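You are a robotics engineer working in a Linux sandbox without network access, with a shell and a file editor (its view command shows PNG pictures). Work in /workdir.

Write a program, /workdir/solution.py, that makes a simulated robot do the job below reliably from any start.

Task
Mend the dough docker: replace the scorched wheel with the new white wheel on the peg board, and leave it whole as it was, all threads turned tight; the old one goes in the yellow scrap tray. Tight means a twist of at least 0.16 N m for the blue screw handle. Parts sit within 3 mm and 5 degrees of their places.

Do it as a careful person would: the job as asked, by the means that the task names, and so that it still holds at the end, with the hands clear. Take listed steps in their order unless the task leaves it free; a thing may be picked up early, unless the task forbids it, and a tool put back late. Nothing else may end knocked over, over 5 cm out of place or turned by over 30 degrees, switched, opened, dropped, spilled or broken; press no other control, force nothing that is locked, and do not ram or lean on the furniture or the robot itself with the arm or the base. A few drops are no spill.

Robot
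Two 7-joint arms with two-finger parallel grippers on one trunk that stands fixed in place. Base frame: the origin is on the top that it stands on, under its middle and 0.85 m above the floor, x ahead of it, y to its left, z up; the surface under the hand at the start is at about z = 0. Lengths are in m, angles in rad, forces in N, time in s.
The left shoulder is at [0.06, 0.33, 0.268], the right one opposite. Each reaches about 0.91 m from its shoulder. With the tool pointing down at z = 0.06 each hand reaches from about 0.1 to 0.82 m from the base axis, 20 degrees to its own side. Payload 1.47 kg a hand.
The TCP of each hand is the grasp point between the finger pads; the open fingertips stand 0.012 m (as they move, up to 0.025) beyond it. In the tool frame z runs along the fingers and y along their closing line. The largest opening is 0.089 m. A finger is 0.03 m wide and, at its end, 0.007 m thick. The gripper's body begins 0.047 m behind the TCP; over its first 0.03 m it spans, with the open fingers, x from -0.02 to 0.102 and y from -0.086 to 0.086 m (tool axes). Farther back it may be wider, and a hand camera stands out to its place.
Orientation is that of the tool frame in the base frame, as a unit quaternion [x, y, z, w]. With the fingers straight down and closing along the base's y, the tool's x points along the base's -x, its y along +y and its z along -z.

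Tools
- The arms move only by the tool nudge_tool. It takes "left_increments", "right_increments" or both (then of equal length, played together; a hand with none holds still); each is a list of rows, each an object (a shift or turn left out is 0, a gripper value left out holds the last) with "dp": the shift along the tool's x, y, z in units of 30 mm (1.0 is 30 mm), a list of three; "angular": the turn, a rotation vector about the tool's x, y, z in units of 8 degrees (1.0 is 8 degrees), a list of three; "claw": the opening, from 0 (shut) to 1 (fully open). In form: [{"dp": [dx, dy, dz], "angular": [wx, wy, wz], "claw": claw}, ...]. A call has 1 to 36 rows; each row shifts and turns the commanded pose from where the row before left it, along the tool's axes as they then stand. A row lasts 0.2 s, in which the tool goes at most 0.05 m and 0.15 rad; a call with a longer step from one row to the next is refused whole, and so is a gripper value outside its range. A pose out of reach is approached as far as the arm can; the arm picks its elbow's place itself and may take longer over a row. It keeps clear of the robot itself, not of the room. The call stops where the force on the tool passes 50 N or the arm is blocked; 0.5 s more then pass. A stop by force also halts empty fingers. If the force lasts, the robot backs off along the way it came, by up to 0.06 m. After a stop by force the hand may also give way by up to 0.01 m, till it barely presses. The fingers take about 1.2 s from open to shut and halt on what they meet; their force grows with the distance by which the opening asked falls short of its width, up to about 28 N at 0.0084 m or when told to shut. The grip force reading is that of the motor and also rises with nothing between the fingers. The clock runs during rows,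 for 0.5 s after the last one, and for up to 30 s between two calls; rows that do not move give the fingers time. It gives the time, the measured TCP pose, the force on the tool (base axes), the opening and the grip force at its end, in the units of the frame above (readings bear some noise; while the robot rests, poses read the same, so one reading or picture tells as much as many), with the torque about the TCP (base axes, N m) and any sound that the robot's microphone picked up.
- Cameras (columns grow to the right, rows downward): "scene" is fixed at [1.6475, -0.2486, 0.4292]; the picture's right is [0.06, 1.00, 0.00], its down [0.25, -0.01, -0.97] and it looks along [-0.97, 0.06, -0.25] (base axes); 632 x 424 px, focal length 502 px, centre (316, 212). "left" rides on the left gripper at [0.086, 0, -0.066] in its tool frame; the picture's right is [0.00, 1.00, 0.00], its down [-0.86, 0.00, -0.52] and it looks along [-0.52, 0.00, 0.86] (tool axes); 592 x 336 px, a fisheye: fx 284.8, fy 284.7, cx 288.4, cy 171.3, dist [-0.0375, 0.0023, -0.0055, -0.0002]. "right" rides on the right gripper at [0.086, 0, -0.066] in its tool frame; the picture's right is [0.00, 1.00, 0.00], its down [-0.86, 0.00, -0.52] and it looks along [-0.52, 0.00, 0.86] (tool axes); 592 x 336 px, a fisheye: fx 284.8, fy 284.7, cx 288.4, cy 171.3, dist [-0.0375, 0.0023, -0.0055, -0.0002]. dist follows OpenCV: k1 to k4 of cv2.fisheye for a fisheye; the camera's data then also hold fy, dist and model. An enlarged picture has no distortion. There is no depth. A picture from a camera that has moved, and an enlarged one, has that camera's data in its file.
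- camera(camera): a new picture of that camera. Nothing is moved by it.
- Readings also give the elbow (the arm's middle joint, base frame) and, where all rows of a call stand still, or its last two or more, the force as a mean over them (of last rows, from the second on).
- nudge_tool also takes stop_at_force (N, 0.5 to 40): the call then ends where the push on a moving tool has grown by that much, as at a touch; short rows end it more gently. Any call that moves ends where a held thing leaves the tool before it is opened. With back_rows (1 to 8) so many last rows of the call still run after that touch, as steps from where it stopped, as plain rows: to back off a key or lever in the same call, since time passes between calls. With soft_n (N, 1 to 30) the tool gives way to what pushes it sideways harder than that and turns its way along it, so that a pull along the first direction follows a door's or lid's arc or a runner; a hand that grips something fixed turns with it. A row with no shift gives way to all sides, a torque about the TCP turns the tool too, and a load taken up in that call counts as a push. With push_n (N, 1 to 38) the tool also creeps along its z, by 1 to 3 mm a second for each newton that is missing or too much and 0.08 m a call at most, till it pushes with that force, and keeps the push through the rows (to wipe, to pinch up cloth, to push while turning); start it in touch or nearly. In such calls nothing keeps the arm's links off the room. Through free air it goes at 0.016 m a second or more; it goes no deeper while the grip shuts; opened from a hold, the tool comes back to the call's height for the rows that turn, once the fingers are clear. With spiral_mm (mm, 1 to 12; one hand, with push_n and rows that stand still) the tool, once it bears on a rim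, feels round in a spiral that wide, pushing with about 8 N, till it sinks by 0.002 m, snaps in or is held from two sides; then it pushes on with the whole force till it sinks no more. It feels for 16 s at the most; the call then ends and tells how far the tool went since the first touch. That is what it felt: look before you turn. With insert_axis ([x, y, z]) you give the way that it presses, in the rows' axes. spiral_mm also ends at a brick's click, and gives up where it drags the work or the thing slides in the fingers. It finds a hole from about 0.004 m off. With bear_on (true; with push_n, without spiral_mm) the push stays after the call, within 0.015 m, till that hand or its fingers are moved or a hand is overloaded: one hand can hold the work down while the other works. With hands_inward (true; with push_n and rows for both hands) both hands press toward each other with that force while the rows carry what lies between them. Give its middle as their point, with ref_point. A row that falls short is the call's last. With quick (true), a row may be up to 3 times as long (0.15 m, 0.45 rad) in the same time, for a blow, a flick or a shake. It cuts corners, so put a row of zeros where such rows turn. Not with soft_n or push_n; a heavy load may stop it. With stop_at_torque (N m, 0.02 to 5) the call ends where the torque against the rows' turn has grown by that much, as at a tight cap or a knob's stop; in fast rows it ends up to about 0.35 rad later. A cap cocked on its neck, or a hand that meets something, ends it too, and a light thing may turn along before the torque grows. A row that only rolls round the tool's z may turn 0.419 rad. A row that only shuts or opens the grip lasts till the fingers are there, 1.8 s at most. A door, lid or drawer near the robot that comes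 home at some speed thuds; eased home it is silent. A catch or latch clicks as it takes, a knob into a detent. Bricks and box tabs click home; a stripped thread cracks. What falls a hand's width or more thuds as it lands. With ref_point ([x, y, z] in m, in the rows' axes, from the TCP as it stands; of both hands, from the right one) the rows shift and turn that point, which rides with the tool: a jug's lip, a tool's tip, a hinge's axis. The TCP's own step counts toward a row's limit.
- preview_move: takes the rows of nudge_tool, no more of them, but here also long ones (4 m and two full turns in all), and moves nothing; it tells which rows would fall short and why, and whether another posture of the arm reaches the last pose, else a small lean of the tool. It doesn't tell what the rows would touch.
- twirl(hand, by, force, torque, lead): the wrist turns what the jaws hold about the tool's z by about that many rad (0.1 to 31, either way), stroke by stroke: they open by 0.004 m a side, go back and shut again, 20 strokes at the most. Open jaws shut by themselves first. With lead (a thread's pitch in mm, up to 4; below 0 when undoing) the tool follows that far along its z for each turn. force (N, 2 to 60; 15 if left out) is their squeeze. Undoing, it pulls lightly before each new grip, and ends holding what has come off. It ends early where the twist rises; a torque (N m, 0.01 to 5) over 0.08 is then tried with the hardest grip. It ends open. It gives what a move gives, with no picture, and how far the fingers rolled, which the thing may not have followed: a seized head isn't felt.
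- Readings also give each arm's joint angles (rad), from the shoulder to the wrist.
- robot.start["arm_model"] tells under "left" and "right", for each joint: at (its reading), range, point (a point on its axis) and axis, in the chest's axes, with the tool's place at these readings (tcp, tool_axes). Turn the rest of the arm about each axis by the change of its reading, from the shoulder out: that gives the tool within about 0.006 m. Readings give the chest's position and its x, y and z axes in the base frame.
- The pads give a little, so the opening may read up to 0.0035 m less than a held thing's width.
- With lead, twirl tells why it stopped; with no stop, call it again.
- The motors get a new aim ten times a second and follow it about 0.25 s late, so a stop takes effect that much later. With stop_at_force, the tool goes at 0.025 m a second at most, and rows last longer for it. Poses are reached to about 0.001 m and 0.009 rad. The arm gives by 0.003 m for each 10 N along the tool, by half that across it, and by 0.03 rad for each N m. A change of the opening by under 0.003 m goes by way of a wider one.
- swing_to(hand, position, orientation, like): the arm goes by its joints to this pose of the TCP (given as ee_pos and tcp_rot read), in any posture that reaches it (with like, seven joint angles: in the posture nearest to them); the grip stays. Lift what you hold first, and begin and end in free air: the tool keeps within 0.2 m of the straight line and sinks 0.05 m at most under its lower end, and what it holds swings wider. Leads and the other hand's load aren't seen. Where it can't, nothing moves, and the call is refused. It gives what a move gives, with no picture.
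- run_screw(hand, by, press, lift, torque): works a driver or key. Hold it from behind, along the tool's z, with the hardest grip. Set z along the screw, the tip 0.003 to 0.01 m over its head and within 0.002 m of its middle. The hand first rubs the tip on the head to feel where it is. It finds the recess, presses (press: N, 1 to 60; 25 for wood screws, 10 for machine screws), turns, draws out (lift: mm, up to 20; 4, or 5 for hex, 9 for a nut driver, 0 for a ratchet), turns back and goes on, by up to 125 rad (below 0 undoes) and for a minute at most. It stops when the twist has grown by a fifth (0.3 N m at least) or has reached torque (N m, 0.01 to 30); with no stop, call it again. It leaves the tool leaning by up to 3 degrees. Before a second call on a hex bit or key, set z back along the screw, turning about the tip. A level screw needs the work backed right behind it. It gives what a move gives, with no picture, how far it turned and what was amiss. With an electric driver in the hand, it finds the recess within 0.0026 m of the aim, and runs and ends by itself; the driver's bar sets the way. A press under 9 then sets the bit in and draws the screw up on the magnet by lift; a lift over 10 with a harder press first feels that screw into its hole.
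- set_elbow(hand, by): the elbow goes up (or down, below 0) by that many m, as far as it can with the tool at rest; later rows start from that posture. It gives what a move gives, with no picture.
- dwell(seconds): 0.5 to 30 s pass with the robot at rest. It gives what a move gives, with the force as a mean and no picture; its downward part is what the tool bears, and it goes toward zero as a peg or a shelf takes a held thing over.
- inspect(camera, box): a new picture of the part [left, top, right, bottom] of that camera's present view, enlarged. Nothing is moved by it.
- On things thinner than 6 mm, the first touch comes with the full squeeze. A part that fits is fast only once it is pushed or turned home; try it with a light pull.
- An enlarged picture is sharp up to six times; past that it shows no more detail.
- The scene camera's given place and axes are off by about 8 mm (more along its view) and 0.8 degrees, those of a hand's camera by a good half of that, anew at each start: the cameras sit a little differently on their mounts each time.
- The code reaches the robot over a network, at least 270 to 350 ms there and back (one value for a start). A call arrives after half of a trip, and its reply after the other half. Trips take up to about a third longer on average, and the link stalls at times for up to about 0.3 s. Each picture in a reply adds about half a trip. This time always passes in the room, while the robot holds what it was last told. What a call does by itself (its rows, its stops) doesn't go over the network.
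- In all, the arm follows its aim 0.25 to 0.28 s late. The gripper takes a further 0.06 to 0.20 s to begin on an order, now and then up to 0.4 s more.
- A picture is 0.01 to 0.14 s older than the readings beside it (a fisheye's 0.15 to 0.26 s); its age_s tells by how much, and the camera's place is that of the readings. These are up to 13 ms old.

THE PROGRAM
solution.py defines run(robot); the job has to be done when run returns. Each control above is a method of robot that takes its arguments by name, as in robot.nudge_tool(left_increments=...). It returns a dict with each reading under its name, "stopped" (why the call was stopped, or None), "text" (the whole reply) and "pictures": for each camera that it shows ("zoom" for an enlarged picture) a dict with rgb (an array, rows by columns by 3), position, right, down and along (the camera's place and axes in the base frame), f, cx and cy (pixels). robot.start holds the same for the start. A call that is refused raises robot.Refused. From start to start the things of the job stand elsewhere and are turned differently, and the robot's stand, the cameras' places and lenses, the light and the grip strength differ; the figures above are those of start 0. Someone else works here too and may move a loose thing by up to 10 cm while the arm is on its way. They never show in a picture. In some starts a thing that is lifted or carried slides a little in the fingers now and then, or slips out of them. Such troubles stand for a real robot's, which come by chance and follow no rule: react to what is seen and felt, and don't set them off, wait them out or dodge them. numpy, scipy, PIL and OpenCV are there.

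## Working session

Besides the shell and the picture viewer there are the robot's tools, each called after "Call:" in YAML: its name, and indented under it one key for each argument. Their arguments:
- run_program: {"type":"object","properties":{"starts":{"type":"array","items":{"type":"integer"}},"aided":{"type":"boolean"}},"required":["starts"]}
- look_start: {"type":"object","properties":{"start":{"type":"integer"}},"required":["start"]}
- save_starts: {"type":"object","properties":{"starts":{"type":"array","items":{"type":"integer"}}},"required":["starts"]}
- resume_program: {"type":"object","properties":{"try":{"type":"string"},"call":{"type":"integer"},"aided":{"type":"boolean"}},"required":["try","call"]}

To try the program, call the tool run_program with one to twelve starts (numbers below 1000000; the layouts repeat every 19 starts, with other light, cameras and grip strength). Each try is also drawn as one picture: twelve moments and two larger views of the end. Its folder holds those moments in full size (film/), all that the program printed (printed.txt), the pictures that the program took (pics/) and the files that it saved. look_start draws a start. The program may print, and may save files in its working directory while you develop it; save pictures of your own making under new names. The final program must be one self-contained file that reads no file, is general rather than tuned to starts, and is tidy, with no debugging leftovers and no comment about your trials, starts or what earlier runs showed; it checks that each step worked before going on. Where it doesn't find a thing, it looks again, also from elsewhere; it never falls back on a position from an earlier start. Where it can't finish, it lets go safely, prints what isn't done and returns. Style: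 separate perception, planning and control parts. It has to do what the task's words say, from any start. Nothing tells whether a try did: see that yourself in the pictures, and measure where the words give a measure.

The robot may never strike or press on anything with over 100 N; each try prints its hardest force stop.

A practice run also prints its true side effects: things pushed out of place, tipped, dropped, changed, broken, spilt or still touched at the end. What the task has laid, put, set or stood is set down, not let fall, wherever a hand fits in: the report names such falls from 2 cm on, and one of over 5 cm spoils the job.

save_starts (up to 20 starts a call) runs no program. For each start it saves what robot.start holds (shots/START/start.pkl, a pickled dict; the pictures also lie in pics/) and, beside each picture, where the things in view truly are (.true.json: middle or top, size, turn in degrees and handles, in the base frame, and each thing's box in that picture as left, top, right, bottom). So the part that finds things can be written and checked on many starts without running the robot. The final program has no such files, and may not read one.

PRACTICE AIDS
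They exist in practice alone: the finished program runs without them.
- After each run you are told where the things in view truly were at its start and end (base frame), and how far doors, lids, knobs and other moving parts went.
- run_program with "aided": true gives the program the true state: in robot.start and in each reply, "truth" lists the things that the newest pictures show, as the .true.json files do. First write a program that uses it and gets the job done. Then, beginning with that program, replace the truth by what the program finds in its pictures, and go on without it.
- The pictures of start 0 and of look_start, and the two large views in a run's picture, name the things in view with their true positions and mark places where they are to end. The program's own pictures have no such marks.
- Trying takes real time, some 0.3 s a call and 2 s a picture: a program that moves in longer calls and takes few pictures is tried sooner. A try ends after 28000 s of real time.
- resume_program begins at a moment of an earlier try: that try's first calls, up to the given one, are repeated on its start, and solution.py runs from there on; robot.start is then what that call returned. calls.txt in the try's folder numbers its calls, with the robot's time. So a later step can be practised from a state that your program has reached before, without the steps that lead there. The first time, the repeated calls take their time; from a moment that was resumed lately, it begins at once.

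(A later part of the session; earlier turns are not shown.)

View /workdir/runs/025_start139/film.png

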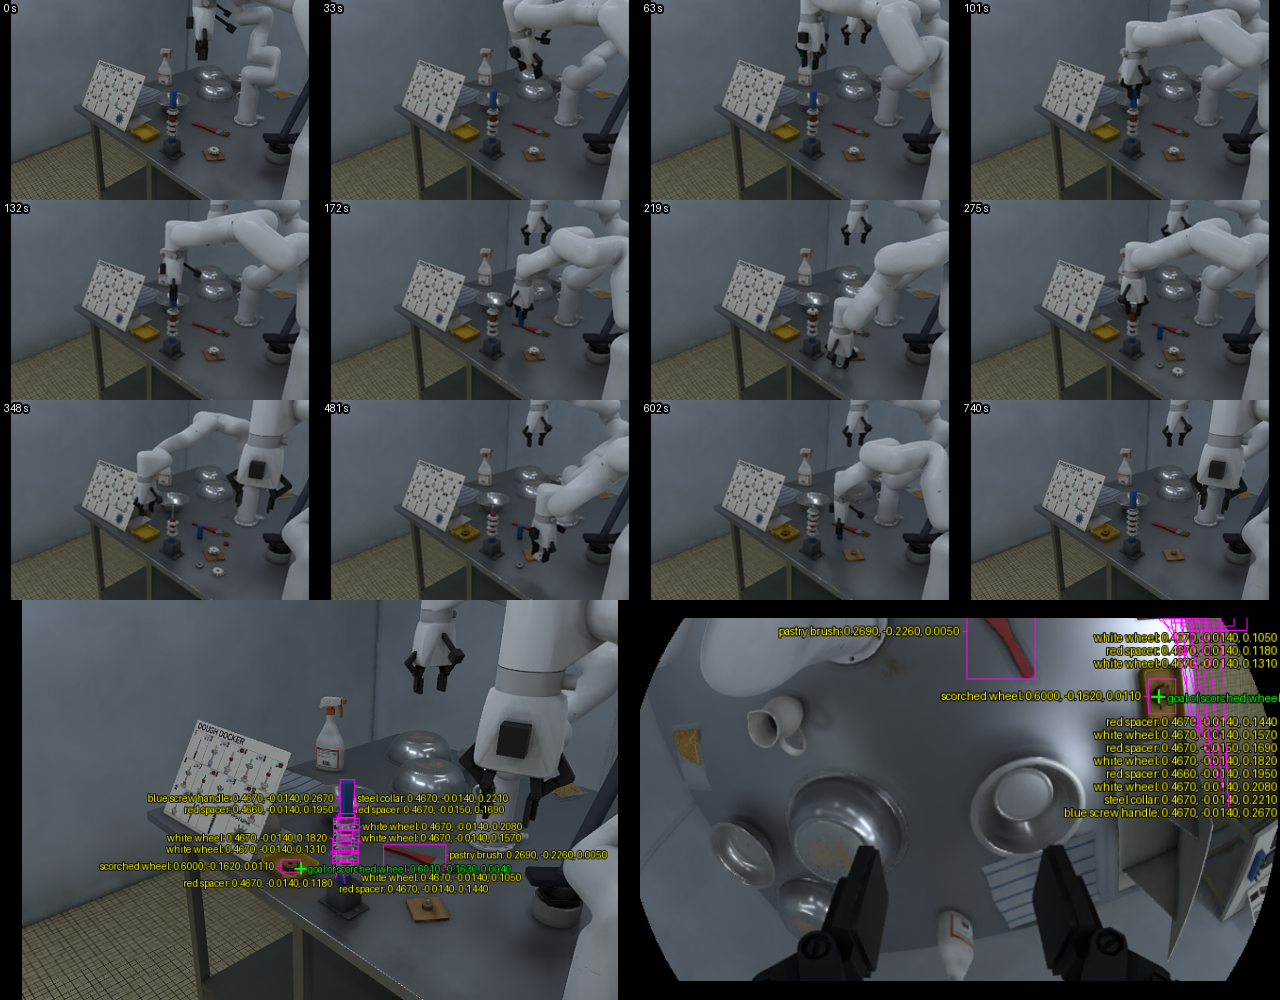

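View /workdir/runs/025_start132/film.png

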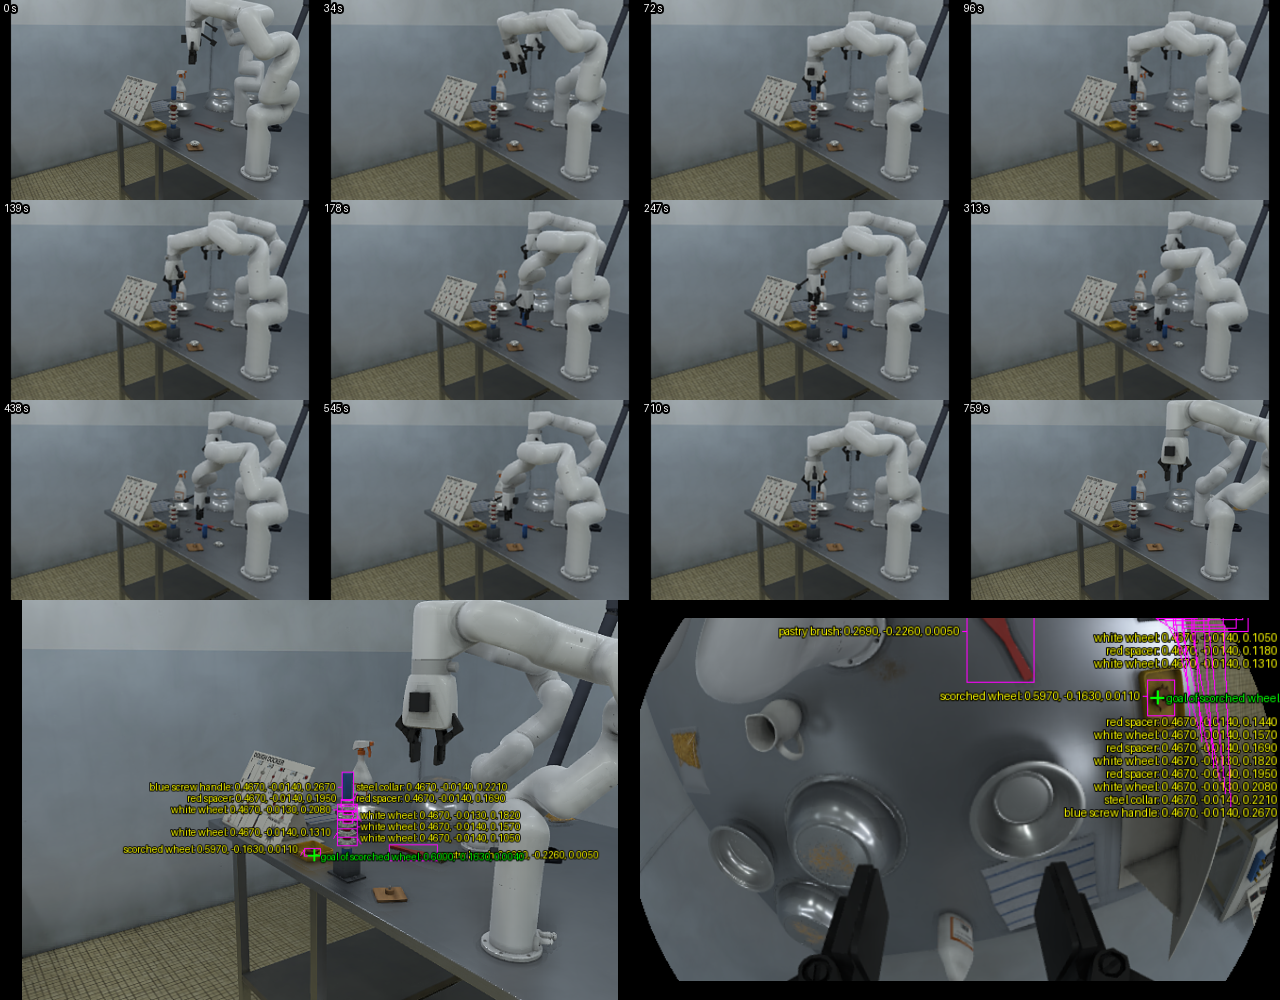

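```bash
cd /workdir; md5sum solution.py; ls runs/025_start139; cat runs/025_start139/printed.txt; tail -25 runs/025_start139/calls.txt | cut -c1-260; grep -n "def tighten" -A48 solution.py
```

```text
69a1a08f0f0f3c1ab49ec4ceedb2de96  solution.py
calls.txt
film
film.png
pics
printed.txt
solution.py
Trying again: the white wheel slipped out of the left hand.
The docker is mended.
309 687.6 s nudge_tool
310 691.2 s nudge_tool
311 692.9 s nudge_tool
312 696.5 s nudge_tool
313 697.9 s nudge_tool
314 701.6 s nudge_tool
315 703.2 s nudge_tool
316 706.8 s nudge_tool
317 708.3 s nudge_tool
318 712.1 s nudge_tool
319 713.8 s nudge_tool
320 714.8 s nudge_tool
321 718.1 s nudge_tool
322 719.6 s nudge_tool
323 721.0 s nudge_tool
324 723.2 s nudge_tool
325 724.7 s nudge_tool
326 726.1 s nudge_tool
327 727.5 s nudge_tool
328 729.0 s nudge_tool
329 731.2 s nudge_tool
330 733.0 s nudge_tool
331 733.4 s inspect
332 735.3 s nudge_tool
333 739.8 s swing_to
1564:    def tighten(self):
1565-        """Turns on in small steps till it feels firm; tells whether the twist then is well above what is asked."""
1566-        twists = [0.0, 0.0]
1567-        for _ in range(12):
1568-            self.play(self.roll(-2 * DEG) + STILL)
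1569-            twists.append(self.torque[2])
1570-            if twists[-1] > HARD or np.median(twists[-3:]) > FIRM:
1571-                return True
1572-        return min(twists[-3:]) > TIGHT
1573-
1574-
1575-# ======================================================================================================================
1576-# The job
1577-# ======================================================================================================================
1578-
1579-WORK_MIDDLE, WORK_HALF = np.array([0.5, 0.0, 0.0]), 0.42
1580-SURVEY_POINTS = [np.array([x, y, 0.0]) for y in (0.0, 0.25, -0.25) for x in (0.55, 0.3)]
1581-SEARCH_OFFSETS = [np.zeros(3)] + list(circle(0.22, 0.0, 5))
1582-ATTEMPTS = 10
1583-
1584-
1585-class Job:
1586-    """The main hand takes the docker apart and builds it up again; the one nearer the tray takes the scrap there."""
1587-
1588-    def __init__(self, robot):
1589-        start = robot.start
1590-        chest = Pose(start['chest position'], np.array(start['chest axes']).T)
1591-        left, right = (Linkage(start['arm_model'][name], chest) for name in ('left', 'right'))
1592-        self.scene = Scene([left.shoulder, right.shoulder])
1593-        self.hands = [Hand(robot, 'left', Planner(left, right, self.scene)),
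1594-                      Hand(robot, 'right', Planner(right, left, self.scene))]
1595-        self.views = [View(start['pictures'][hand.name], hand.camera_error) for hand in self.hands]
1596-        self.main = self.second = self.active = self.new_wheel = None
1597-        self.stack, self.parked = [], []
1598-
1599-    # ---- the steps ----
1600-
1601-    def survey(self):
1602-        scene = self.scene
1603-        scene.tray = next(self.finds(TRAY, TRAY.height / 2, SURE))
1604-        self.hands.sort(key=lambda hand: -level_distance(hand.linkage.shoulder, scene.tray.p))
1605-        self.main, self.second = self.hands
1606-        for rough in self.finds(HANDLE, HANDLE_HEIGHT, FAIR):
1607-            if self.measure_docker(rough):
1608-                break
1609-        self.views = list(self.wide_views([at_height(0.6 * scene.docker, 0.0)]))
1610-        self.new_wheel = Part(WHEEL, next(self.finds(WHEEL, PEG_HEIGHT, CLEAR)), loose=True)
1611-        scene.parts.append(self.new_wheel)
1612-        scene.board = self.new_wheel.pose.p
```

```bash
cd /workdir; grep -nE "^(TIGHT|FIRM|HARD)|TIGHT,|HARD *=" solution.py; grep -n "tighten()" -B6 -A4 solution.py; grep -n "is mended" -B22 -A6 solution.py; for s in $(seq 128 139); do cmp solution.py runs/025_start$s/solution.py || echo differs $s; done; echo checked
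```

```text
1236:SNUG, TIGHT, FIRM, HARD = 0.13, 0.2, 0.255, 0.29
1551-        self.regrip(-1)
1552-        for _ in range(MOST_STROKES):
1553-            brisk = min(self.free_turn(-1), (THREAD_TURNS - 0.25) * TURN - turned)
1554-            turn, step = (brisk, 0.4) if brisk > 0.2 else (self.free_turn(-1) - 25 * DEG, 5 * DEG)
1555-            done, snug = self.stroke(self.roll(-turn, -THREAD_PITCH * turn / TURN, step), stop_at_torque=SNUG)
1556-            turned += done
1557:            if snug and turned > (THREAD_TURNS - 1) * TURN and self.tighten():
1558-                return
1559-            if snug or self.free_turn(-1) < 45 * DEG:
1560-                self.regrip(-1)
1561-        self.release()
1923-            hand.screw()
1924-        else:
1925-            hand.lower(stance, STUD_TOP + 0.008 - foot, SHOULDER - 0.003 - foot)
1926-        hand.release()
1927-        part.loose, part.pose = False, part.seat
1928-        hand.look(part, 0.006)
1929-        askew = part.shape.spike_tip and abs(part.pose.yaw - part.seat.yaw) > 4 * DEG
1930-        if askew or abs(part.pose.p[2] - part.seat.p[2]) > 0.002:
1931-            raise Trouble(f'the {part.name} does not sit right')
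1932-
1933-
1934-def run(robot):
1935-    job = Job(robot)
1936-    steps = [('finding the docker, the tray and the new wheel', job.survey),
1937-             ('taking off the parts above the scorched wheel', job.take_apart),
1938-             ('putting the scorched wheel in the tray', job.scrap_old_wheel),
1939-             ('putting the new wheel and the other rings on', job.build_up),
1940-             ('screwing the handle tight', job.screw_tight)]
1941-    try:
1942-        while steps:
1943-            steps[0][1]()
1944-            del steps[0]
1945:        print('The docker is mended.')
1946-    except Exception as reason:  # Whatever has ended the job, the hands still have to let go.
1947-        print(f'Stopped: {reason}. Not done: ' + '; '.join(name for name, _ in steps) + '.')
1948-    job.let_go()
checked
```

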